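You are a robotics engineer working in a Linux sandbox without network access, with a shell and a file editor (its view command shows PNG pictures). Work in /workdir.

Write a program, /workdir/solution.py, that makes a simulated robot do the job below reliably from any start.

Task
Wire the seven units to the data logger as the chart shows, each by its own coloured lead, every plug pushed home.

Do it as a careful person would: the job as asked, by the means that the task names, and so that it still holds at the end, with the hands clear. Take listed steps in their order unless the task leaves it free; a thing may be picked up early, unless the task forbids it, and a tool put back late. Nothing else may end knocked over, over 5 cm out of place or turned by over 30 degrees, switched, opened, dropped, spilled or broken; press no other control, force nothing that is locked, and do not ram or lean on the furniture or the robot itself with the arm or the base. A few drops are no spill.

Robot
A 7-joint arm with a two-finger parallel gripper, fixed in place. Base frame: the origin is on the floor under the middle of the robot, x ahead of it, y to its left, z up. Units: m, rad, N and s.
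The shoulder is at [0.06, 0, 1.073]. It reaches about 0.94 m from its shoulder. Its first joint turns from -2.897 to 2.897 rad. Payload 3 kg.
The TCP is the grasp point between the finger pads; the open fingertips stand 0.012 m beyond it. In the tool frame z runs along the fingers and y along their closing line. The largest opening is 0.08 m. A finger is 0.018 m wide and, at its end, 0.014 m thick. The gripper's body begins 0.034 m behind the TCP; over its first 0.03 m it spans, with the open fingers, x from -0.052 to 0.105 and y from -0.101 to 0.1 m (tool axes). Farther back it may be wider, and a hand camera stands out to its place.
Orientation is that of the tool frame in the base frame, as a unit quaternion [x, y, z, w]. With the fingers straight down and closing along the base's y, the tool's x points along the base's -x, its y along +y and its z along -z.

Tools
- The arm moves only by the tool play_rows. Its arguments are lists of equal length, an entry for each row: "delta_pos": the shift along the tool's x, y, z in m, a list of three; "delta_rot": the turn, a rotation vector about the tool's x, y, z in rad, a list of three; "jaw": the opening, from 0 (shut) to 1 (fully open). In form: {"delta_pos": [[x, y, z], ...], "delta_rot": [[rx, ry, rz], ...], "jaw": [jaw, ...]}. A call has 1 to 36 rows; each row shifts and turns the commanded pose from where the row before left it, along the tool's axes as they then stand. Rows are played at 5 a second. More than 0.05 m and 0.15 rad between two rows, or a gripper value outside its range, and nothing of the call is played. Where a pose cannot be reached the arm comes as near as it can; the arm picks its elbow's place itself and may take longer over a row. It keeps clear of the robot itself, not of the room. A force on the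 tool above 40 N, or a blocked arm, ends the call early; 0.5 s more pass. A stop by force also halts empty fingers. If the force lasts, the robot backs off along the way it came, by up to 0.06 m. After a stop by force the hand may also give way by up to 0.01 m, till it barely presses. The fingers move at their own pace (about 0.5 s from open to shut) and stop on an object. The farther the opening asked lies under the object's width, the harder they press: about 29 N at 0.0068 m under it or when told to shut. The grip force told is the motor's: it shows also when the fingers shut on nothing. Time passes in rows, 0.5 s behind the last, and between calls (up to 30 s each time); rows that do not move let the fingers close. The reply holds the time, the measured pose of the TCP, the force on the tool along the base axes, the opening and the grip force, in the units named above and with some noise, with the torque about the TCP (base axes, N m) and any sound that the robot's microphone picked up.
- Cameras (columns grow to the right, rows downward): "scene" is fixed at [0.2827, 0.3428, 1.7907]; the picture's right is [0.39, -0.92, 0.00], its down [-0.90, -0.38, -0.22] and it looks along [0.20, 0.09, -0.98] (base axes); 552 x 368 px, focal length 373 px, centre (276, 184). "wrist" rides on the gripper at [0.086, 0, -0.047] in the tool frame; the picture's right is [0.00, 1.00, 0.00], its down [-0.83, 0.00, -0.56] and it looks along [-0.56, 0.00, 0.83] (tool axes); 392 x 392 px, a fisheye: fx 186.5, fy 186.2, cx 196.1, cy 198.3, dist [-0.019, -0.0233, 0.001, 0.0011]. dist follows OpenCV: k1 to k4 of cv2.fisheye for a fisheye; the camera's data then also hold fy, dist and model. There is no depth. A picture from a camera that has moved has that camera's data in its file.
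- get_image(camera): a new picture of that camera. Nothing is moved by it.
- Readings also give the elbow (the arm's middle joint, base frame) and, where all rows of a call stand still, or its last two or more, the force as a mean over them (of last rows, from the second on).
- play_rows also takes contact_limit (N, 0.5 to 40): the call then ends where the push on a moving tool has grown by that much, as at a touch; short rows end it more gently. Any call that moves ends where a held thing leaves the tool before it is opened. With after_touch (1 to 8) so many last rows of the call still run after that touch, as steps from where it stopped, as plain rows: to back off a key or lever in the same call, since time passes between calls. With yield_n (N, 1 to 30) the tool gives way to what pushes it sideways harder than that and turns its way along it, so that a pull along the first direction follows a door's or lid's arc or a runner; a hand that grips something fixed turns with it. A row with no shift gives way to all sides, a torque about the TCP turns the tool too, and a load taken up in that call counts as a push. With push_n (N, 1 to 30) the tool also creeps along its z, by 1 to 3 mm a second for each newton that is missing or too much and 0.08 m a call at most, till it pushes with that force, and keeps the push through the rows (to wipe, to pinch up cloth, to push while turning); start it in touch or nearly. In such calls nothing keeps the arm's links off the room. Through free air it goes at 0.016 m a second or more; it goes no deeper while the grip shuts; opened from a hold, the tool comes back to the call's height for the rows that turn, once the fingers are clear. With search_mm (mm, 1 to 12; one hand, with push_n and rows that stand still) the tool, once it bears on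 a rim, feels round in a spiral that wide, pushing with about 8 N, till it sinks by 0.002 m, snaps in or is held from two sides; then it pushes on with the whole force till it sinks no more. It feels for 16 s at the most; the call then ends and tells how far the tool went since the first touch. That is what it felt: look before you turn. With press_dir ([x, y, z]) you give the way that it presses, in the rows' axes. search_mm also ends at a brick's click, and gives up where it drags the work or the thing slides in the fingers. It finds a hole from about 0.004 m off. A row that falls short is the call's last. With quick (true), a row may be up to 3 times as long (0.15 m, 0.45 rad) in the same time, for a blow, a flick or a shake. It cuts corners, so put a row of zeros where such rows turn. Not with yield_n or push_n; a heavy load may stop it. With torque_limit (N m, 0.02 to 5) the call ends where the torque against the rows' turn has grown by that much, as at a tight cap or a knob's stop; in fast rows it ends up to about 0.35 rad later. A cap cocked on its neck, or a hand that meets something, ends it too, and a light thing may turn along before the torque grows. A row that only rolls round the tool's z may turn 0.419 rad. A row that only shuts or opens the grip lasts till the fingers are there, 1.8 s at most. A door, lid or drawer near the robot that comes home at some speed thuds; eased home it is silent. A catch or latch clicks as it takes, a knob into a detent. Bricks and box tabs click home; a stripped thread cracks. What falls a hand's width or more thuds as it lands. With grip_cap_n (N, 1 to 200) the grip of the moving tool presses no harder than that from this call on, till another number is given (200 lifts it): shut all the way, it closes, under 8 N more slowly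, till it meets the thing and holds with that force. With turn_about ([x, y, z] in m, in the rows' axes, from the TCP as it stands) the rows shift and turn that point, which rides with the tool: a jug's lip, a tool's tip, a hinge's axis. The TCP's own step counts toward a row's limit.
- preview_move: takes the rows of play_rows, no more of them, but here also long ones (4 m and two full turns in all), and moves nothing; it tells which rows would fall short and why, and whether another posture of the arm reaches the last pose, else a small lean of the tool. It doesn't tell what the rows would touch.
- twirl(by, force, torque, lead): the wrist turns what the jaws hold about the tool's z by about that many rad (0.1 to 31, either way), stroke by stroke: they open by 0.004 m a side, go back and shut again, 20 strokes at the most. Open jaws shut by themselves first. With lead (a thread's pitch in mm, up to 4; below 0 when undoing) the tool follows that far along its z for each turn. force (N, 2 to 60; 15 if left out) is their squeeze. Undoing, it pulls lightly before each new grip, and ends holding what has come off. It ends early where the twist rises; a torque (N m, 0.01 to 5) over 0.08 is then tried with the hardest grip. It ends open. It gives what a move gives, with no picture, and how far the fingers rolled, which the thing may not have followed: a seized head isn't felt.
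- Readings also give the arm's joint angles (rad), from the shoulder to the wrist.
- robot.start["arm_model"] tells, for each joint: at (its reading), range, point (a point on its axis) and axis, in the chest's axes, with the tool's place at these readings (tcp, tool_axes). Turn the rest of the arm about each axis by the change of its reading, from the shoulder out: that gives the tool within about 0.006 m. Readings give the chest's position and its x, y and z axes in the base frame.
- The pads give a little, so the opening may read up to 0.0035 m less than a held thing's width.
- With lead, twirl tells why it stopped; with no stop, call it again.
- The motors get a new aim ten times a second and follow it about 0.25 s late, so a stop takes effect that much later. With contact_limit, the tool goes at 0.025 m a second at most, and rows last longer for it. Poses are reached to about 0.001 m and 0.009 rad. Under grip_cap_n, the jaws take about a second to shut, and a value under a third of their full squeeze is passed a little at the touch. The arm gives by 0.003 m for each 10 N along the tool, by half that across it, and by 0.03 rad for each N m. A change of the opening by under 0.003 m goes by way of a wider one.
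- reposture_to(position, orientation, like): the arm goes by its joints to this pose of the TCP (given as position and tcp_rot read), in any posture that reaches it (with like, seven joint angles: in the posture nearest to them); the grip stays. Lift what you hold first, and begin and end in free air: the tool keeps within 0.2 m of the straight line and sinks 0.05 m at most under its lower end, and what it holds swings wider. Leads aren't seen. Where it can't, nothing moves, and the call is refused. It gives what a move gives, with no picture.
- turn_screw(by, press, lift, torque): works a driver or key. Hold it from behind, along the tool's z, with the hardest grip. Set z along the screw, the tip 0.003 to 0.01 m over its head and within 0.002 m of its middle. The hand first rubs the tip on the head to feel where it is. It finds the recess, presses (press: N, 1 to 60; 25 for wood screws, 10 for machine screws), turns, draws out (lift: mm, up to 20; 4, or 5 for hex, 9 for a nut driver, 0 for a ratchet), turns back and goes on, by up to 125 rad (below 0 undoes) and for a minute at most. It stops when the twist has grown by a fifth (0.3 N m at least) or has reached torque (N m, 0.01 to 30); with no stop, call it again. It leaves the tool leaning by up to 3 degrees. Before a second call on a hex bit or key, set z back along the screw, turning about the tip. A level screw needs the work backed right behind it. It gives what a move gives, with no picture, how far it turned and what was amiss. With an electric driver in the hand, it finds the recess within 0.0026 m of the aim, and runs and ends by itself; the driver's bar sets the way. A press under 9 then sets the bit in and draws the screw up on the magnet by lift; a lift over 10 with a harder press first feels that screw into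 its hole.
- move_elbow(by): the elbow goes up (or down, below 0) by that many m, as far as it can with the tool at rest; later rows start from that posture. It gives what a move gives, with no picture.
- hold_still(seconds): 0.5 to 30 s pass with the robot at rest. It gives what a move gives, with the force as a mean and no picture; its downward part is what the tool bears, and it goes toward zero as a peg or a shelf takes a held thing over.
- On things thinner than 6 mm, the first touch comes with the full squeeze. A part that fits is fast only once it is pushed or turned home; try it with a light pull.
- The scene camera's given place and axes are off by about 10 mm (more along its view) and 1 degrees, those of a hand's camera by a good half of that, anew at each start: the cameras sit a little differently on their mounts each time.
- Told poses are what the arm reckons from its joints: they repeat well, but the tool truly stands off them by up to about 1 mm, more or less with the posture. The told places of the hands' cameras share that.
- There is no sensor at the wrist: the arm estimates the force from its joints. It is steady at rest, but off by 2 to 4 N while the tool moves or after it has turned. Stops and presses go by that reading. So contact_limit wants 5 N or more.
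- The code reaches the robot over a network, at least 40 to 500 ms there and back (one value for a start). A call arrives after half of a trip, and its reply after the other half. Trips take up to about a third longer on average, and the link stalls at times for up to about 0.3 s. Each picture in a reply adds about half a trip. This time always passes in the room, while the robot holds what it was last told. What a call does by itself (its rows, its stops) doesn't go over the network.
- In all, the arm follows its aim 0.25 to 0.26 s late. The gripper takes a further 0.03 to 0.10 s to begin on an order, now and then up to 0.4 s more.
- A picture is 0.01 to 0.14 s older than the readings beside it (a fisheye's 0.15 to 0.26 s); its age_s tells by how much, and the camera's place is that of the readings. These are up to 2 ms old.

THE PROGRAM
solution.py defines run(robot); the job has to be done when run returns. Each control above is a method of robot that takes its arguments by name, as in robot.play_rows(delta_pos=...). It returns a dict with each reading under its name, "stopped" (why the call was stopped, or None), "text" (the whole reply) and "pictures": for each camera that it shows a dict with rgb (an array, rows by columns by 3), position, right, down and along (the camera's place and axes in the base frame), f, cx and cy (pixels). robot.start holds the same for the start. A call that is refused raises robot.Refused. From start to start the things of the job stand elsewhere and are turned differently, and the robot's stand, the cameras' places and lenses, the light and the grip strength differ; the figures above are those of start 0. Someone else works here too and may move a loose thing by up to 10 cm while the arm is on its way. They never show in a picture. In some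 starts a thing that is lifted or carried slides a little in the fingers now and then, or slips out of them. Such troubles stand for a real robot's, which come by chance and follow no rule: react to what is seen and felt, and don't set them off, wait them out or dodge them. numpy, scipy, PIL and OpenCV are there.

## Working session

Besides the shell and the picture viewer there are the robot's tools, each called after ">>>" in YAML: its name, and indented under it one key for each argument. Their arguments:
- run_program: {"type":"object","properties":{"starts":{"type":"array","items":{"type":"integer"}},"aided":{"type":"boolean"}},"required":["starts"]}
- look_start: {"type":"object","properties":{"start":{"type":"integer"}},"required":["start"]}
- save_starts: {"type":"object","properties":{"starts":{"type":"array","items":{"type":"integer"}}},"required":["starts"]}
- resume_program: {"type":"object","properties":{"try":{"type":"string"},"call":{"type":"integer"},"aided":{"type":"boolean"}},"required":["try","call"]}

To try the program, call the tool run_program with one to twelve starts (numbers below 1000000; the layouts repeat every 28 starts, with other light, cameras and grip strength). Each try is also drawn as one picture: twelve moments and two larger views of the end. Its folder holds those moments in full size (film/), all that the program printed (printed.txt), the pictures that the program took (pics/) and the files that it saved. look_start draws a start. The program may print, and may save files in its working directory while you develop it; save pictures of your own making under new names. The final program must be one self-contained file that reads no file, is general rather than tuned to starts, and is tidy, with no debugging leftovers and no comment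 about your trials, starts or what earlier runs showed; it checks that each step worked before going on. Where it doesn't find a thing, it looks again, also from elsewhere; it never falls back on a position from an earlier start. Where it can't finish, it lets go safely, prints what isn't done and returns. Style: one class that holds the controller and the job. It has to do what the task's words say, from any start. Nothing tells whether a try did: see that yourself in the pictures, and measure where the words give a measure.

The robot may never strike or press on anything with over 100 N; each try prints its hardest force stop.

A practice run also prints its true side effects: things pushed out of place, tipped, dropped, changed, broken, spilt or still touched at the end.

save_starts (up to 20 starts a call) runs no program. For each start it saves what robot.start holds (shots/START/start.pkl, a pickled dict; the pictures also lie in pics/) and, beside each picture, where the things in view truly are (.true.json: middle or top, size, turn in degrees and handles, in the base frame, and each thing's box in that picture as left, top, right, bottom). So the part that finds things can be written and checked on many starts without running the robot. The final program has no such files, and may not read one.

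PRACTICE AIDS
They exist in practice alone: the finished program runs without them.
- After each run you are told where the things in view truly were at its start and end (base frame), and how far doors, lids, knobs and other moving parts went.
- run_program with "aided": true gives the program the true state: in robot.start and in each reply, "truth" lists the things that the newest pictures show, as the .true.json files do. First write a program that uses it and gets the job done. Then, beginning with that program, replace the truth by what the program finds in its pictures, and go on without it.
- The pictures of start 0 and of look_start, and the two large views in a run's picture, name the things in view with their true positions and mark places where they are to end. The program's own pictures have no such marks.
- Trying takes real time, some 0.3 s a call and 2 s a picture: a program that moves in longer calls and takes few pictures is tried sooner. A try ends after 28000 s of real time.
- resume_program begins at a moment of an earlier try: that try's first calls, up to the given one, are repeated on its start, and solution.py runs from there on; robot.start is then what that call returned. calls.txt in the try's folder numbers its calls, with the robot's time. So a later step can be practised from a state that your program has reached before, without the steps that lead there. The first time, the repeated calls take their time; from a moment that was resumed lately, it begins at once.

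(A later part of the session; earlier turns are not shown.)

View /workdir/v/a.png

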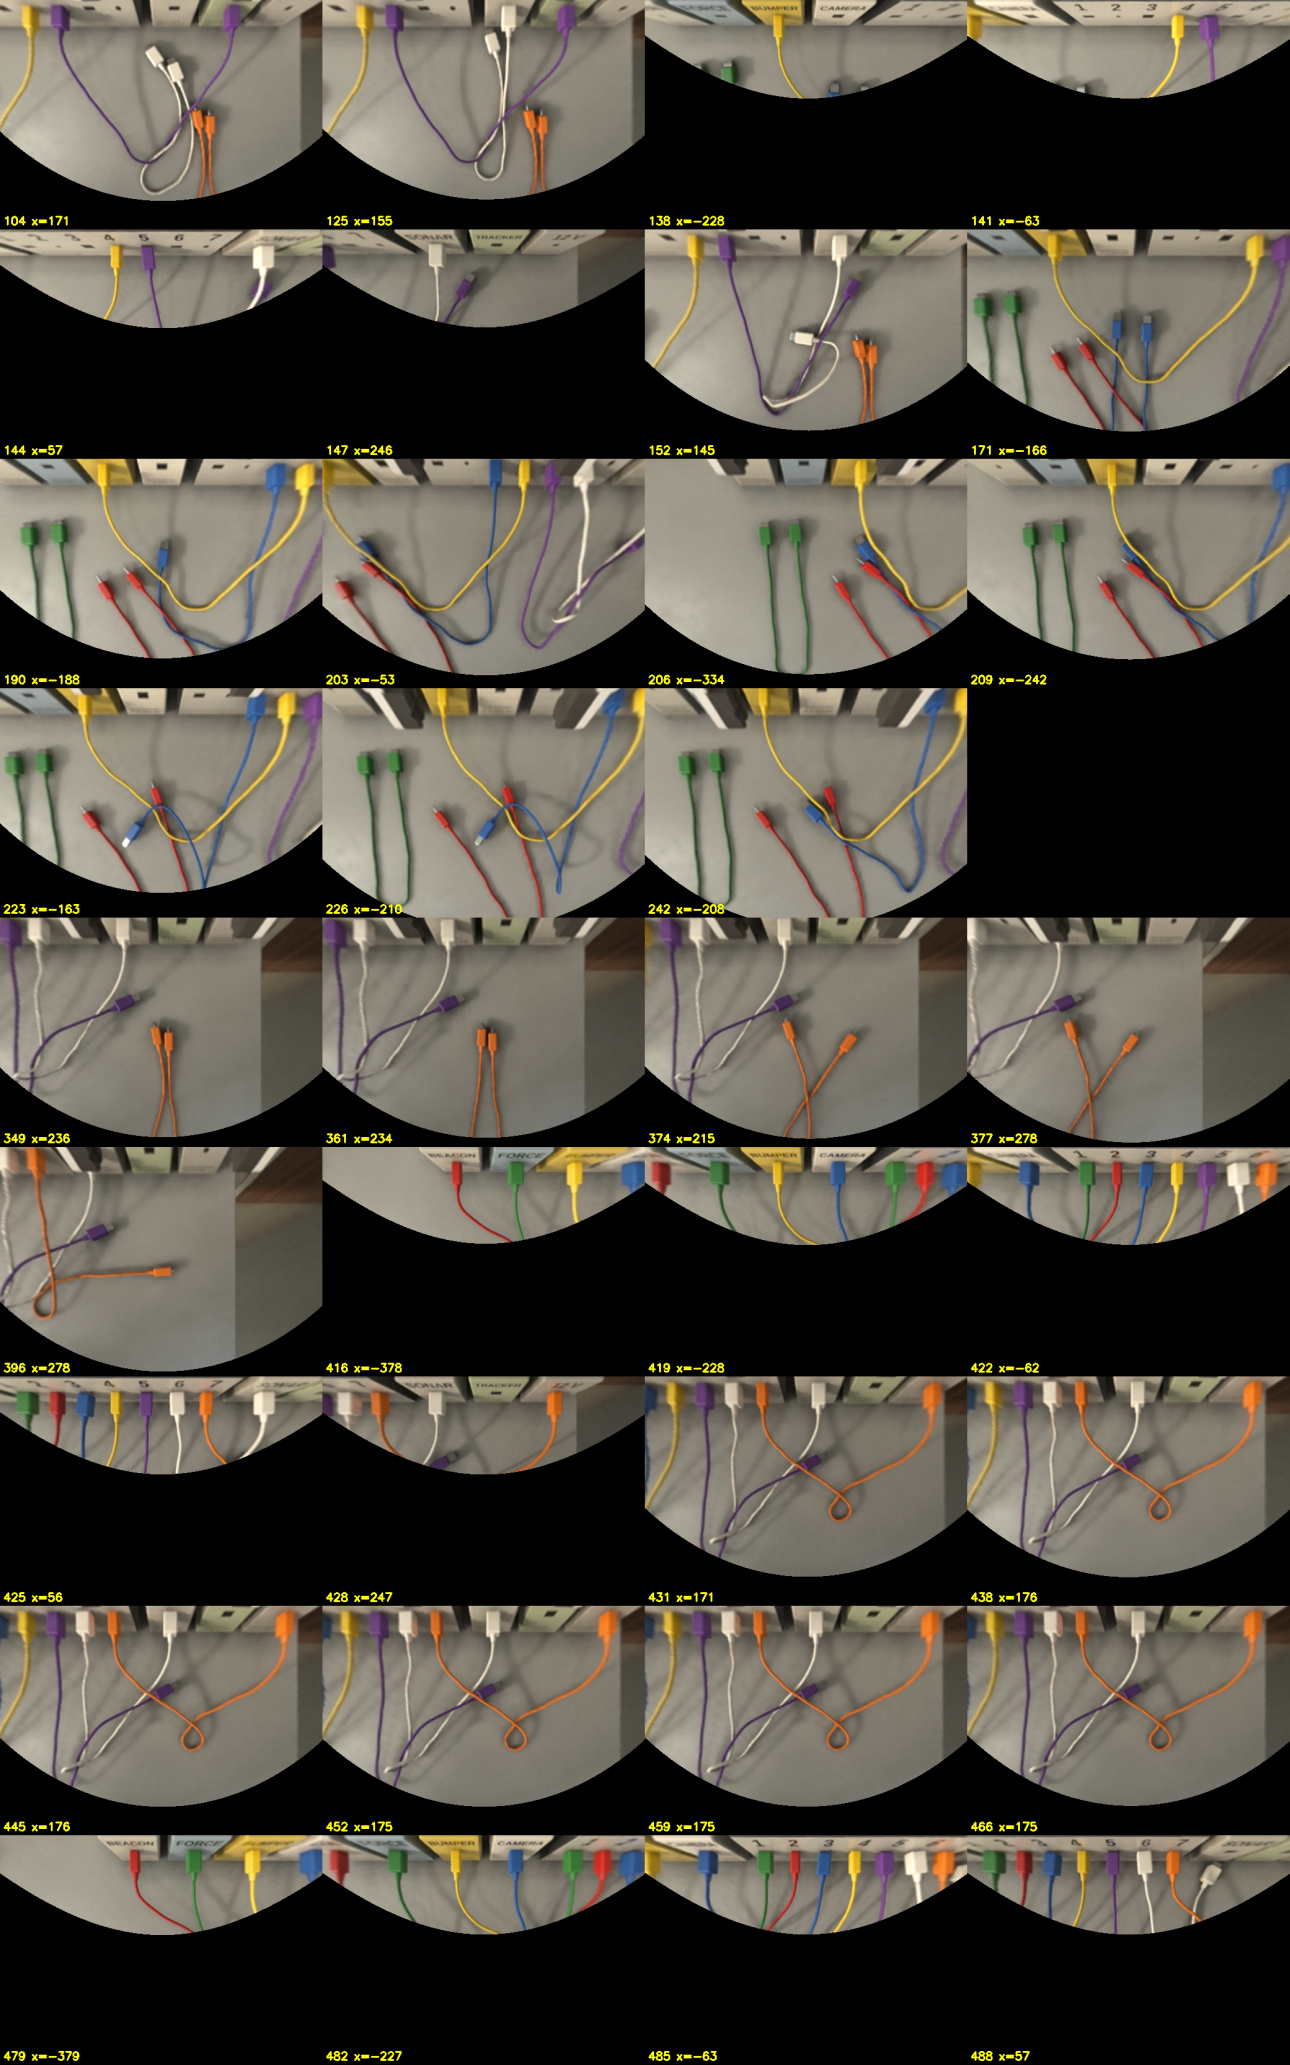

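```bash
cd /workdir && ls && wc -l src/*.py && cat src/a_head.py src/b_motion.py src/c_camera.py
```

```text
__pycache__
brief.sh
cal0.pkl
geo.py
lib0.py
lib1.py
mk.sh
mont.py
off.py
pics
runs
seq.py
shots
solution.py
src
src_011
src_old
start0
t1.py
t10.py
t11.py
t12.py
t13.py
t14.py
t15.py
t16.py
t17.py
t18.py
t19.py
t2.py
t20.py
t3.py
t4.py
t5.py
t6.py
t7.py
t8.py
t9.py
tr.py
v
   70 src/a_head.py
   89 src/b_motion.py
   42 src/c_camera.py
  140 src/d_locate.py
  230 src/f_plugs.py
  240 src/g_take.py
  107 src/h_insert.py
  114 src/j_job.py
   14 src/x1.py
    9 src/x2.py
   25 src/x3.py
   47 src/zdev.py
 1127 total
"""Wire seven units to a data logger, each by its own coloured lead.

Places are given in the bench frame: x runs along the row of devices, y into their front
faces and z up from the table, with the origin under the logger's middle port.
"""
from collections import namedtuple
from itertools import combinations, permutations, product
from types import SimpleNamespace

import cv2
import numpy as np
from scipy.optimize import least_squares, linear_sum_assignment
from scipy.spatial.transform import Rotation

UP = np.array([0.0, 0.0, 1.0])
AHEAD = np.array([0.0, 1.0, 0.0])

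# The equipment. A kind of plug: its body, the length of its metal tip and its socket's mouth.
Kind = namedtuple("Kind", "width height tip mouth round")
JACK = Kind(0.012, 0.012, 0.014, (0.0044, 0.0044), True)
BARREL = Kind(0.013, 0.013, 0.011, (0.0064, 0.0064), True)
FLAT = Kind(0.018, 0.012, 0.009, (0.0133, 0.0057), False)
TALL = Kind(0.016, 0.014, 0.013, (0.0132, 0.0091), False)
BODY, SLEEVE, BEVEL, CABLE = 0.028, 0.010, 0.0012, 0.47
LEADS = {"red": JACK, "green": FLAT, "yellow": JACK, "blue": TALL,
         "white": FLAT, "purple": TALL, "orange": BARREL}
HUES = {"red": 2, "orange": 23, "yellow": 46, "green": 123, "blue": 220, "purple": 270}
Plug = namedtuple("Plug", "colour centre axes match")
Socket = namedtuple("Socket", "name x kind")
UNITS = [Socket("BEACON", -0.4125, JACK), Socket("FORCE", -0.3375, FLAT),
         Socket("BUMPER", -0.2625, JACK), Socket("CAMERA", -0.1875, TALL),
         Socket("SONAR", 0.1875, FLAT), Socket("TRACKER", 0.2625, TALL),
         Socket("12 V", 0.3375, BARREL)]
PORTS = [Socket(f"port {i + 1}", 0.038 * (i - 3), kind)
         for i, kind in enumerate((FLAT, JACK, TALL, JACK, TALL, FLAT, BARREL))]
SOCKET_Z, HOUSING_Z, ROW_ENDS = 0.040, 0.076, (-0.444, 0.369)
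USUAL_TABLE_Z, TABLE_FRONT, TABLE_END = 0.74, -0.31, 0.37

CAMERA, FINGER = np.array([0.086, 0, -0.047]), 0.015
TILT = 0.24
FAST, SLOW = 0.045, 0.004
PINCH_Z, GRIP_Z, CARRY_Z = 0.0135, 0.016, 0.075
HOVER_Y = -0.125
STATIONS = [(-0.33, -0.15), (-0.05, -0.15), (0.22, -0.15)]
CORNERS = [(-0.19, -0.1), (0.09, -0.1), (0.3, -0.24), (0.05, -0.27), (-0.22, -0.27), (-0.48, -0.2)]
SEAT_STATIONS = (-0.375, -0.225, -0.06, 0.06, 0.25)
FLAT_ON_TABLE = [0.01, 0.01, 0, 0, 0, 0.8]
# The height of a plugged-in cable, by the distance from its socket.
ARCH = (0.05, 0.08, 0.12, 0.19), (0.040, 0.032, 0.020, 0.004)
Grip = namedtuple("Grip", "cost place heading width opening shallow run")


class Wiring:
    class Failed(Exception):
        """A step that did not work."""

    class Lost(Failed):
        """A search that found nothing."""

    def __init__(self, robot):
        self.robot = robot
        self.reply = robot.start
        self.origin, self.axes = np.array([0.0, 0.0, USUAL_TABLE_Z]), np.eye(3)
        self.mount = np.zeros(6)
        self.jaw = 1.0
        self.aim = self.measured()
        self.chart = {colour: (unit, PORTS[port - 1]) for colour, unit, port in zip(LEADS, UNITS, (2, 1, 4, 3, 6, 5, 7))}
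        self.filled, self.lying, self.missed, self.laid, self.sounds = {}, [], [], [], []
        self.side = 1

    # ---------------------------------------------------------------- moving

    @staticmethod
    def forward(heading):
        return np.array([-np.sin(heading), np.cos(heading), 0.0])

    @staticmethod
    def level(heading):
        return Rotation.from_rotvec(heading * UP).as_matrix()

    @staticmethod
    def heading(axes):
        return np.arctan2(-axes[0, 1], axes[1, 1])

    @staticmethod
    def hand(heading=0.0, tilt=TILT):
        """The tool's axes: fingers down and leaning ahead by tilt, the camera behind them."""
        turn = Rotation.from_euler("xz", [tilt, heading]).as_matrix()
        return turn @ np.array([[0.0, -1.0, 0.0], [-1.0, 0.0, 0.0], [0.0, 0.0, -1.0]])

    def measured(self):
        return np.array(self.reply["position"]), Rotation.from_quat(self.reply["tcp_rot"]).as_matrix()

    def measured_place(self):
        return self.on_bench(self.measured())[0]

    def on_bench(self, pose):
        return (pose[0] - self.origin) @ self.axes, self.axes.T @ pose[1]

    @property
    def place(self):
        return self.on_bench(self.aim)[0]

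    @property
    def turn(self):
        return self.on_bench(self.aim)[1]

    def rows(self, legs):
        """Rows through the legs (place, axes or None, step), and the pose where they end."""
        place, turn = self.on_bench(self.aim)
        shifts, turns = [], []
        for goal, axes, step in legs:
            way = np.asarray(goal, float) - place
            spin = np.zeros(3) if axes is None else Rotation.from_matrix(turn.T @ axes).as_rotvec()
            count = int(np.ceil(max(1, np.linalg.norm(way) / step, np.linalg.norm(spin) / 0.14)))
            for _ in range(count):
                shifts.append((way @ turn / count).tolist())
                turns.append((spin / count).tolist())
                turn = turn @ Rotation.from_rotvec(spin / count).as_matrix()
            place = place + way
        return shifts, turns, (self.origin + self.axes @ place, self.axes @ turn)

    def move(self, *legs, jaw=None, rest=0, **options):
        """Play the legs, then rest rows. Tells whether nothing stopped the arm."""
        if jaw is not None:
            self.jaw = float(np.clip(jaw / 0.08, 0, 1))
        shifts, turns, end = self.rows(legs)
        shifts, turns = shifts + [[0, 0, 0]] * rest, turns + [[0, 0, 0]] * rest
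        for i in range(0, len(shifts), 36):
            part = slice(i, i + 36)
            self.reply = self.robot.play_rows(delta_pos=shifts[part], delta_rot=turns[part],
                                              jaw=[self.jaw] * len(shifts[part]), **options)
            self.sounds += [word for line in self.reply["text"].splitlines() if line.startswith("heard")
                            for word in ("snap", "pop") if word in line]
            if self.reply["stopped"]:
                self.aim = self.measured()
                return False
        self.aim = end
        place, turn = self.measured()
        free = np.linalg.norm(self.reply["wrist_force"]) < 5
        astray = np.linalg.norm(place - end[0]) > 0.0015 or np.abs(turn - end[1]).max() > 0.015
        if free and astray:
            self.aim = place, turn
        return True

    def reaches(self, goal, axes):
        shifts, turns, _ = self.rows([(goal, axes, 0.1)])
        reply = self.robot.preview_move(delta_pos=shifts, delta_rot=turns, jaw=[self.jaw] * len(shifts))
        return "fall short" not in reply["text"]

    def travel(self, goal, axes, clear=0.11, **options):
        """Go to a pose by way of a height that clears the leads."""
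        here, goal = self.place, np.asarray(goal, float)
        legs = [(np.r_[here[:2], clear], None, FAST)] if here[2] < clear - 0.005 else []
        if goal[2] < clear - 0.005:
            legs.append((np.r_[goal[:2], clear], axes, FAST))
        if not self.move(*legs, (goal, axes, FAST), **options):
            raise self.Failed("the arm was stopped on its way")

    # ---------------------------------------------------------------- pictures

    def look(self, camera="wrist"):
        return self.view(self.robot.get_image(camera=camera)["pictures"][camera])

    def view(self, picture):
        axes = np.column_stack([picture["right"], picture["down"], picture["along"]])
        return SimpleNamespace(
            rgb=picture["rgb"].astype(np.float32), position=np.array(picture["position"]), axes=axes,
            focal=np.array([picture["f"], picture.get("fy", picture["f"])]),
            centre=np.array([picture["cx"], picture["cy"]]), dist=picture.get("dist"),
            leads=None, ignored=np.zeros(picture["rgb"].shape[:2], np.float32))

    def eye(self, view):
        """The camera's place and axes on the bench, with its mount put right."""
        mount = np.zeros(6) if view.dist is None else self.mount
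        return self.on_bench((view.position + view.axes @ mount[:3],
                              view.axes @ Rotation.from_rotvec(mount[3:]).as_matrix()))

    def project(self, view, points):
        """Pixels of bench points; those out of sight come to lie far outside the picture."""
        place, axes = self.eye(view)
        local = (np.asarray(points, float) - place) @ axes
        if view.dist is None:
            scale, seen = 1 / np.maximum(local[..., 2], 1e-3), local[..., 2] > 0.05
        else:
            off = np.maximum(np.hypot(local[..., 0], local[..., 1]), 1e-9)
            angle = np.arctan2(off, local[..., 2])
            scale = angle * np.polyval([*view.dist[::-1], 1], angle ** 2) / off
            seen = angle < 1.06
        pixels = view.centre + view.focal * local[..., :2] * scale[..., None]
        return np.where(seen[..., None], pixels, -1000.0)

    @staticmethod
    def pick(image, pixels, method=cv2.INTER_LINEAR):
        return cv2.remap(image, pixels.astype(np.float32), None, method)

    @staticmethod
    def grid(xs, ys, zs):
        """Bench points on a lattice, without the axes that hold a single value."""
        return np.squeeze(np.stack(np.meshgrid(xs, ys, zs, indexing="ij"), -1).transpose(2, 1, 0, 3))
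```

```bash
cd /workdir && cat src/d_locate.py src/f_plugs.py
```

```text
    # ---------------------------------------------------------------- finding the devices

    def row_guesses(self, view):
        """Likely bench frames (origin, angle), by the colours of the devices' tops."""
        cell, span = 0.005, 1.15
        line = np.arange(-span, span, cell)
        level = (self.grid(line, line, USUAL_TABLE_Z + HOUSING_Z) - self.origin) @ self.axes
        flat = self.pick(view.rgb, self.project(view, level)) + 1
        seen = flat.sum(2) > 12
        if not seen.any():
            return []
        red, green, blue = np.moveaxis(np.log(flat / np.median(flat[seen], 0) + 0.1), 2, 0)
        looks = np.dstack([green, np.minimum(red, green) - blue, blue - red, green - (red + blue) / 2])
        looks = np.clip(looks * seen[..., None], [-1, -0.2, -0.3, -0.2], [0.5, 0.8, 0.4, 0.2])
        looks = looks.astype(np.float32)

        def patch(image, x, width, near, far):
            mean = cv2.blur(image, (round(width / cell), round((far - near) / cell)))
            return np.roll(mean, (-round((near + far) / 2 / cell), -round(x / cell)), (0, 1))

        found = []
        for degrees in range(-180, 180, 2):
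            spin = cv2.getRotationMatrix2D((span / cell, span / cell), degrees, 1)
            light, *tints = cv2.split(cv2.warpAffine(looks, spin, looks.shape[:2]))
            score = sum(np.tanh((patch(light, x, 0.08, 0.003, 0.022) - patch(light, x, 0.08, 0.03, 0.075)) / 0.8)
                        for x in (-0.09, 0, 0.09))
            for tint, unit, strength in zip(tints, (2, 1, 5), (0.3, 0.15, 0.05)):
                own = patch(tint, UNITS[unit].x, 0.06, -0.02, 0.07)
                score += np.tanh((own - np.maximum(np.roll(own, 15, 1), np.roll(own, -15, 1))) / strength)
            score[(line < 0.45) | (line > 0.95)] = 0
            score[:, np.abs(line) > 0.45] = 0
            row, column = np.unravel_index(score.argmax(), score.shape)
            axes = Rotation.from_euler("z", degrees, degrees=True).as_matrix()
            found.append((score[row, column], axes @ [line[column], line[row], USUAL_TABLE_Z], axes))
        guesses = []
        for score, origin, axes in sorted(found, key=lambda guess: -guess[0]):
            if score > 2.8 and all(np.linalg.norm(origin - other) > 0.08 for other, _ in guesses):
                guesses.append((origin, axes))
        return guesses[:2]

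    def mouth_scores(self, view, kind, xs, zs):
        """How much each point of the front faces looks like the mouth of such a socket."""
        cell = xs[1] - xs[0]
        face = self.pick(view.rgb.mean(2), self.project(view, self.grid(xs, 0.0, zs)), cv2.INTER_CUBIC)
        half = [int((size / 2 + 0.0025) / cell) for size in kind.mouth]
        x, z = np.meshgrid(*(np.arange(-n, n + 1) * cell for n in half))
        if kind.round:
            outside = np.hypot(x, z) - kind.mouth[0] / 2
        else:
            outside = np.maximum(np.abs(x) - kind.mouth[0] / 2, np.abs(z) - kind.mouth[1] / 2)
        face = cv2.copyMakeBorder(face, half[1], half[1], half[0], half[0], cv2.BORDER_REPLICATE)
        scores = cv2.matchTemplate(face, np.tanh(outside / 0.0008).astype(np.float32), cv2.TM_CCOEFF_NORMED)
        return scores * (cv2.blur(face, (3, 3)) > 3)[half[1]:-half[1], half[0]:-half[0]]

    def find_mouth(self, view, socket, near, reach):
        """The middle of a socket's mouth on the front face, sought round (x, z), or None."""
        cell = 0.0004
        line = np.arange(-round((reach + 0.01) / cell), round((reach + 0.01) / cell) + 1) * cell
        scores = self.mouth_scores(view, socket.kind, near[0] + line, near[1] + line)
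        within = np.hypot(*np.meshgrid(line, line)) < reach
        row, column = np.unravel_index(np.where(within, scores, -2).argmax(), scores.shape)
        if scores[row, column] < max(0.8, scores[row - 1:row + 2, column - 1:column + 2].max()):
            return None
        fine = [cell * (c - a) / (2 * (2 * b - a - c) + 1e-9)
                for a, b, c in (scores[row, column - 1:column + 2], scores[row - 1:row + 2, column])]
        return np.array([near[0] + line[column] + fine[0], 0, near[1] + line[row] + fine[1]])

    def sight_sockets(self, view, reach):
        """(view, socket, pixel) of the near sockets, matched as one pattern up to reach from its place."""
        eye = self.eye(view)[0]
        near = [s for s in UNITS + PORTS if abs(s.x - eye[0]) < 0.16]
        cell = 0.0005
        xs = eye[0] + np.arange(-0.25, 0.25, cell)
        zs = SOCKET_Z + np.arange(-reach - 0.01, reach + 0.01, cell)
        maps = {kind: cv2.dilate(self.mouth_scores(view, kind, xs, zs), np.ones((5, 5)))
                for kind in {s.kind for s in near}}
        count, best = int(2 * reach / cell), (0, None)
        for stretch, slope in product(np.linspace(-5, 5, 21) * reach, np.linspace(-0.045, 0.045, 7)):
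            spots = [np.array([s.x + stretch * (s.x - eye[0]), SOCKET_Z + slope * (s.x - eye[0])]) for s in near]
            starts = [np.round((spot - reach - [xs[0], zs[0]]) / cell).astype(int) for spot in spots]
            total = sum(np.maximum(maps[s.kind][j:j + count, i:i + count] - 0.5, 0)
                        for s, (i, j) in zip(near, starts))
            if total.max() > best[0]:
                shift = np.array(np.unravel_index(total.argmax(), total.shape))[::-1] * cell - reach
                best = total.max(), [spot + shift for spot in spots]
        mouths = [(s, self.find_mouth(view, s, spot, 0.003)) for s, spot in zip(near, best[1] or [])]
        return [(view, s, self.project(view, mouth)) for s, mouth in mouths if mouth is not None]

    def adjust(self, sights, guess):
        """Fit the bench frame and the camera's mount to the sighted sockets; gives the usual miss in pixels."""
        spread = np.array([0.03, 0.03, 0.01, 0.05] + [0.006] * 3 + [0.01] * 3)

        def misses(units):
            change = units * spread
            self.origin = guess[0] + change[:3]
            self.axes = guess[1] @ Rotation.from_rotvec(change[3] * UP).as_matrix()
            self.mount = change[4:]
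            off = [self.project(view, [s.x, 0, SOCKET_Z]) - pixel for view, s, pixel in sights]
            return np.r_[np.clip(np.ravel(off), -50, 50) / 0.4, units]

        fit = least_squares(misses, np.zeros(10), loss="soft_l1", f_scale=2)
        return 0.4 * np.median(np.abs(misses(fit.x)[:-10]))

    def calibrate(self, guess):
        """From a rough bench frame to a fine one, and to the camera's true mount."""
        (self.origin, self.axes), self.mount = guess, np.zeros(6)
        self.travel([0, -0.14, 0.26], self.hand(0, 0.15), clear=0.26, jaw=0.08, rest=1)
        closer = [g for g in self.row_guesses(self.look()) if np.linalg.norm(g[0] - guess[0]) < 0.15]
        self.origin, self.axes = guess = closer[0] if closer else guess
        sights = []
        for x, y, z, heading, tilt in ((0, -0.10, 0.12, 0, 0.25), (0, -0.06, 0.10, 0.6, 0.3),
                                       (0, -0.06, 0.13, 0, 0.65), (0, -0.06, 0.10, -0.6, 0.3),
                                       (0, -0.07, 0.13, 0, -0.1), (0.21, -0.09, 0.10, 0, 0.25),
                                       (-0.3, -0.08, 0.10, 0, 0.25)):
            self.travel([x, y, z], self.hand(heading, tilt), clear=0.09, rest=2)
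            sights += self.sight_sockets(self.look(), 0.012 if sights else 0.03)
            if len(sights) < 5 or self.adjust(sights, guess) > 0.8:
                raise self.Failed("the sockets are not where the devices seemed to stand")
        if len(sights) < 25:
            raise self.Failed("too few sockets were seen")

    def outlooks(self):
        """Pictures in which to seek the devices: the scene's, then the hand's from all round."""
        yield self.view(self.robot.start["pictures"]["scene"])
        for bearing in (0.5, -0.2, 1.2, -0.9):
            self.origin, self.axes = np.array([0.0, 0.0, USUAL_TABLE_Z]), np.eye(3)
            heading = bearing - np.pi / 2
            self.travel(0.45 * self.forward(heading) + 0.38 * UP, self.hand(heading, 0), clear=0.3, rest=1)
            yield self.look()
            yield self.look("scene")

    def find_devices(self):
        for view in self.outlooks():
            for guess in self.row_guesses(view):
                try:
                    return self.calibrate(guess)
                except self.Failed as why:
                    print(why)
        raise self.Failed("the logger and the units were not found")

    # ---------------------------------------------------------------- seeing leads and plugs

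    @staticmethod
    def whiteness(rgb):
        """How surely each pixel is paler than the table round it, and set off from it by an edge."""
        pale = rgb.min(2)
        unshaded = cv2.blur(np.where(rgb.max(2) < 0.3, 1, pale), (3, 3))
        unshaded = cv2.morphologyEx(unshaded, cv2.MORPH_CLOSE, np.ones((21, 21)))
        usual = np.maximum(cv2.morphologyEx(unshaded, cv2.MORPH_OPEN, np.ones((45, 45))),
                           cv2.medianBlur(np.uint8(np.clip(unshaded * 100, 1, 255)), 81) / np.float32(100))
        slope = np.hypot(*np.gradient(np.log(cv2.GaussianBlur(rgb.mean(2), (0, 0), 1) + 0.05)))
        _, areas = cv2.connectedComponents(np.uint8(slope < 0.02), connectivity=4)
        sizes = np.bincount(areas.ravel())
        table = (np.bincount(areas.ravel(), np.ravel(pale > 1.12 * usual)) < 0.6 * sizes) & (sizes > 150)
        beside = cv2.dilate(cv2.blur(pale, (3, 3)) * (table[areas] & (areas > 0)), np.ones((9, 9)))
        return np.clip((pale / np.maximum(usual, beside) - 1.05) / 0.14, 0, 1)

    def lead_masks(self, view):
        """For each lead, how surely each pixel of a hand's picture shows it."""
        if view.leads is None:
            ground = self.grid(np.arange(-0.44, 0.36, 0.004), np.arange(-0.3, -0.02, 0.004), 0.0)
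            table = self.pick(view.rgb, self.project(view, ground)).reshape(-1, 3)
            rgb = view.rgb / np.median(table[table.sum(1) > 40], 0)
            hue, depth, light = cv2.split(cv2.cvtColor(rgb, cv2.COLOR_RGB2HSV))
            chroma = depth * light
            depth = chroma / (light + 0.15)
            nearest = np.argmin([np.abs((hue - own + 180) % 360 - 180) for own in HUES.values()], 0)
            view.leads = {}
            for i, colour in enumerate(HUES):
                own = chroma * (nearest == i)
                full = np.maximum(cv2.dilate(own, np.ones((5, 5))), 0.22)
                view.leads[colour] = np.clip(2.5 * own / full - 0.8, 0, 1) * np.clip((depth - 0.12) / 0.1, 0, 1)
            view.leads["white"] = self.whiteness(rgb) * (depth < 0.25)
        return view.leads

    @staticmethod
    def plug_parts(colour):
        """Corners of what surely shows a plug's colour (body, sleeve), of what may, and of its tip."""
        kind = LEADS[colour]
        half = np.array([kind.width, BODY, kind.height]) / 2
        body = np.array([signs * (half - BEVEL * (1 - edge))
                         for signs in product((-1, 1), repeat=3) for edge in np.eye(3)])

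        def cone(*rings):
            return np.array([[radius * np.cos(a), -BODY / 2 - back, radius * np.sin(a)]
                             for a in np.arange(8) * np.pi / 4 for radius, back in rings])

        lit = body[body[:, 2] > 0] if colour == "white" else body
        tip = np.array(list(product((-0.5, 0.5), (0, 1), (-0.5, 0.5)))) * [kind.mouth[0], kind.tip, kind.mouth[1]]
        return lit, cone((0.002, 0), (0.001, 0.016)), body, cone((0.0045, 0), (0.004, 0.02)), tip + BODY / 2 * AHEAD

    def outside(self, view, points, pixels):
        """How far the pixels lie outside the outline of a convex part."""
        corners = self.project(view, points)
        corners = corners[cv2.convexHull(corners.astype(np.float32), returnPoints=False)[:, 0]]
        normals = (np.roll(corners, -1, 0) - corners)[:, ::-1] * [1, -1]
        normals /= np.linalg.norm(normals, axis=1, keepdims=True) + 1e-9
        return (pixels @ normals.T - (corners * normals).sum(1)).max(1)

    def shape(self, view, parts):
        """A mask of the pixels that convex parts, each given by its corners, take up in a picture."""
        mask = np.zeros(view.rgb.shape[:2], np.float32)
        for part in parts:
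            corners = self.project(view, part).reshape(-1, 2)
            if corners.min() > -1000:
                cv2.fillConvexPoly(mask, cv2.convexHull(np.int32(corners * 16)), 1, shift=4)
        return mask

    def outline(self, view, plugs, parts=slice(2, 4)):
        return self.shape(view, [plug.centre + part @ plug.axes.T
                                 for plug in plugs for part in self.plug_parts(plug.colour)[parts]])

    def stroke(self, view, points, thickness):
        """A mask of the pixels along a line through the points."""
        mask, pixels = np.zeros(view.rgb.shape[:2], np.float32), self.project(view, points)
        return cv2.polylines(mask, [np.int32(pixels[pixels[:, 0] > -1000] * 16)], False, 1, thickness, shift=4)

    def hidden(self, view, colour, others=()):
        """How surely other leads or the other plugs hide each pixel."""
        masks = [mask for other, mask in self.lead_masks(view).items() if other != colour]
        return cv2.dilate(np.max(masks + [self.outline(view, others), view.ignored], 0), np.ones((2, 2)))

    def patch(self, view, plug, others):
        """The pixels round a plug, how much they show of its lead and how little they are hidden."""
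        middle = self.project(view, plug.centre)
        reach = 0.033 * view.focal[0] / np.linalg.norm(plug.centre - self.eye(view)[0])
        rows, columns = np.indices(view.rgb.shape[:2])
        near = np.hypot(columns - middle[0], rows - middle[1]) < reach
        return (np.column_stack([columns[near], rows[near]]), self.lead_masks(view)[plug.colour][near],
                1 - self.hidden(view, plug.colour, others)[near])

    def fit_plug(self, views, plug, spread, others=(), steps=20):
        """The plug, shifted and turned in its own axes within about the spread, that best fits the pictures."""
        parts, spread = self.plug_parts(plug.colour), np.array(spread)
        patches = [self.patch(view, plug, others) for view in views]
        shown, clear = (np.concatenate([patch[i] for patch in patches]) for i in (1, 2))

        def posed(units):
            change = np.zeros(6)
            change[spread > 0] = units * spread[spread > 0]
            return plug.centre + plug.axes @ change[:3], plug.axes @ Rotation.from_rotvec(change[3:]).as_matrix()

        def distances(units, parts):
            centre, axes = posed(units)
            return np.hstack([[self.outside(view, centre + part @ axes.T, pixels) for part in parts]
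                              for view, (pixels, _, _) in zip(views, patches)])

        def misses(units):
            cover = 0.5 - 0.5 * np.tanh(distances(units, parts[:4]))
            return np.r_[(np.clip(shown, cover[:2].max(0), cover.max(0)) - shown) * clear, units]

        fit = least_squares(misses, np.zeros(np.count_nonzero(spread)), max_nfev=steps, ftol=1e-3)
        lit, sleeve, body, cable, tip = distances(fit.x, parts)
        zones = (lit < -0.5, (sleeve < 0) & (body > 1), (body > 1) & (body < 4) & (cable > 0), (tip < 1) & (body > 1))
        shares = [(shown * clear)[zone].sum() / (0.9 * clear[zone].sum() + 0.1 * zone.sum() + 1) for zone in zones]
        return Plug(plug.colour, *posed(fit.x), np.dot(shares, (1, 0.5, -0.7, -0.3 * (plug.colour != "white"))) - 0.5)

    def plug_guesses(self, colour, evidence, corner, spots):
        """Among spots on a millimetre map of a lead's colour, the likeliest plug and its likeliest reverse."""
        half = LEADS[colour].width / 2
        body = self.grid(np.linspace(0.0015 - half, half - 0.0015, 4), np.linspace(-0.012, 0.012, 7), 0.0)
        tail = self.grid(0.0, -np.linspace(0.016, 0.03, 6), 0.0)
        flanks = self.grid([-half - 0.004, half + 0.004], np.linspace(-0.012, 0.012, 5), 0.0)
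        ends = self.grid([-half, half], [-0.02, 0.018], 0.0)
        front = self.grid(np.linspace(-half, half, 5), 0.019, 0.0)
        parts = [part.reshape(-1, 3) for part in (body, tail, flanks, ends, front)]
        weights = np.concatenate([np.full(len(part), weight / len(part))
                                  for part, weight in zip(parts, (1.5, 0.5, -0.4, -0.3, -0.3))])
        turns = [self.level(heading) for heading in np.arange(24) * np.pi / 12]
        scores = np.array([self.pick(evidence, (spots[:, None] + np.vstack(parts) @ turn.T - corner)[..., :2] / 0.001)
                           @ weights for turn in turns])
        turn, spot = np.unravel_index(scores.argmax(), scores.shape)
        scores[:, np.linalg.norm(spots - spots[spot], axis=1) > 0.01] = -9
        scores[np.abs((np.arange(24) - turn) % 24 - 12) > 3] = -9
        picks = (turn, spot), np.unravel_index(scores.argmax(), scores.shape)
        return [Plug(colour, spots[j], turns[i], 0) for i, j in picks]

    def lying_plugs(self, view, colour):
        """The plugs of one lead that lie on the table in a picture, the surest first."""
        xs = self.eye(view)[0][0] + np.arange(-0.2, 0.2, 0.001)
        ground = self.grid(xs, np.arange(-0.35, -0.002, 0.001), LEADS[colour].height / 2)
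        pixels = self.project(view, ground)
        disc = cv2.getStructuringElement(cv2.MORPH_ELLIPSE, (13, 13)).astype(np.float32)
        untried = (np.linalg.norm(pixels - view.centre, axis=2) < 168) & (ground[..., 1] < -0.008)
        seated, found = [self.seated(socket, own) for socket, own in self.filled.items()], []
        for _ in range(5):
            hidden = self.pick(self.hidden(view, colour, seated + found), pixels)
            shown = self.pick(self.lead_masks(view)[colour], pixels) * (1 - hidden)
            own, other = (cv2.filter2D(mask, -1, disc / disc.sum()) for mask in (shown, hidden))
            spots = ground[untried & (own > 0.4) & (own > 0.75 * (1 - other))][::3]
            if len(spots) < 8:
                break
            guesses = self.plug_guesses(colour, 2 * shown + hidden - 1, ground[0, 0], spots)
            untried &= np.linalg.norm(ground - guesses[0].centre, axis=2) > 0.009
            plug = max((self.fit_plug([view], guess, FLAT_ON_TABLE, seated + found, steps=6) for guess in guesses),
                       key=lambda plug: plug.match)
            found += [plug] * int(plug.match > 0.45 and plug.centre[1] < -0.006)
        found = [self.fit_plug([view], plug, FLAT_ON_TABLE, seated + [p for p in found if p is not plug])
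                 for plug in found]
        return sorted((plug for plug in found if plug.match > 0.55), key=lambda plug: -plug.match)

    def trace(self, view, plug):
        """Points and headings along the cable, from behind a plug on."""
        own, other = cv2.blur(self.lead_masks(view)[plug.colour], (3, 3)), self.hidden(view, plug.colour)
        arched = plug.centre[2] > 0.03
        for socket in self.chart[plug.colour]:
            if socket in self.filled and not arched:
                twin = self.seated(socket, plug.colour)
                strand = self.stroke(view, [twin.centre] + [place for place, _ in self.trace(view, twin)], 7)
                own, other = own * (1 - strand), np.maximum(other, strand)
        place, heading = plug.centre - plug.axes[:, 1] * (BODY / 2 + SLEEVE), self.heading(plug.axes)
        bends, path = np.linspace(-0.5, 0.5, 21), []
        for step in range(45):
            place[2] = np.interp(BODY + SLEEVE + 0.004 * step, *ARCH) if arched else 0.005
            rays = place - np.array([np.outer(np.arange(2, 18) * 0.001, self.forward(heading + b)) for b in bends])
            pixels = self.project(view, rays)
            seen = (self.pick(own, pixels) + 0.3 * self.pick(other, pixels)).mean(1)
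            best = np.argmax(seen - 0.3 * bends ** 2)
            if seen[best] < 0.2:
                break
            heading += bends[best]
            place = place - 0.004 * self.forward(heading)
            path.append((place, heading))
        return path

    def hover(self, eye, tilt):
        """A picture from a place, or from as near to it as the arm reaches."""
        axes = self.hand(0, tilt)
        goal = np.array(eye) - axes @ CAMERA
        inward = (-self.origin @ self.axes - goal) * [1, 1, 0]
        for _ in range(6):
            if self.reaches(goal, axes):
                break
            goal += 0.025 * inward / np.linalg.norm(inward)
        self.travel(goal, axes, jaw=0.08, rest=2)
        return self.look()

    def look_down(self, x, y):
        """A picture from over a place; notes where free plugs lie in it."""
        view = self.hover([x, min(y, HOVER_Y), 0.2], -0.25)
        view.plugs = [plug for colour in LEADS if self.open_ends(colour)
                      for plug in self.lying_plugs(view, colour)[:len(self.open_ends(colour))]]
        self.lying = view.plugs + [
            old for old in self.lying if abs(old.centre[0] - x) > 0.13
            and all(np.linalg.norm(old.centre - plug.centre) > 0.02 for plug in view.plugs)]
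        return view

    def seek(self, colour):
        """A picture from over a free plug of the lead, or over both, and those plugs."""
        def middle(plugs):
            spots = np.array([plug.centre[:2] for plug in plugs if plug.colour == colour])
            return [spots[np.linalg.norm(spots - spots[0], axis=1) < 0.09].mean(0)] if len(spots) else []

        known = [spot + [aside, 0] for spot in middle(self.lying) for aside in (0, -0.06, 0.06)]
        start = known[0][0] if known else self.place[0]
        for place in known + sorted(STATIONS, key=lambda place: abs(place[0] - start)) + CORNERS:
            found = None
            for _ in range(3):
                view = self.look_down(*place)
                seen = middle(view.plugs)
                if not seen:
                    break
                found = view, [plug for plug in view.plugs if plug.colour == colour]
                if abs(seen[0][0] - place[0]) < 0.03 and abs(min(seen[0][1], HOVER_Y) - min(place[1], HOVER_Y)) < 0.05:
                    break
                place = seen[0]
            if found:
                return found
        raise self.Lost(f"no free {colour} plug was seen")
```

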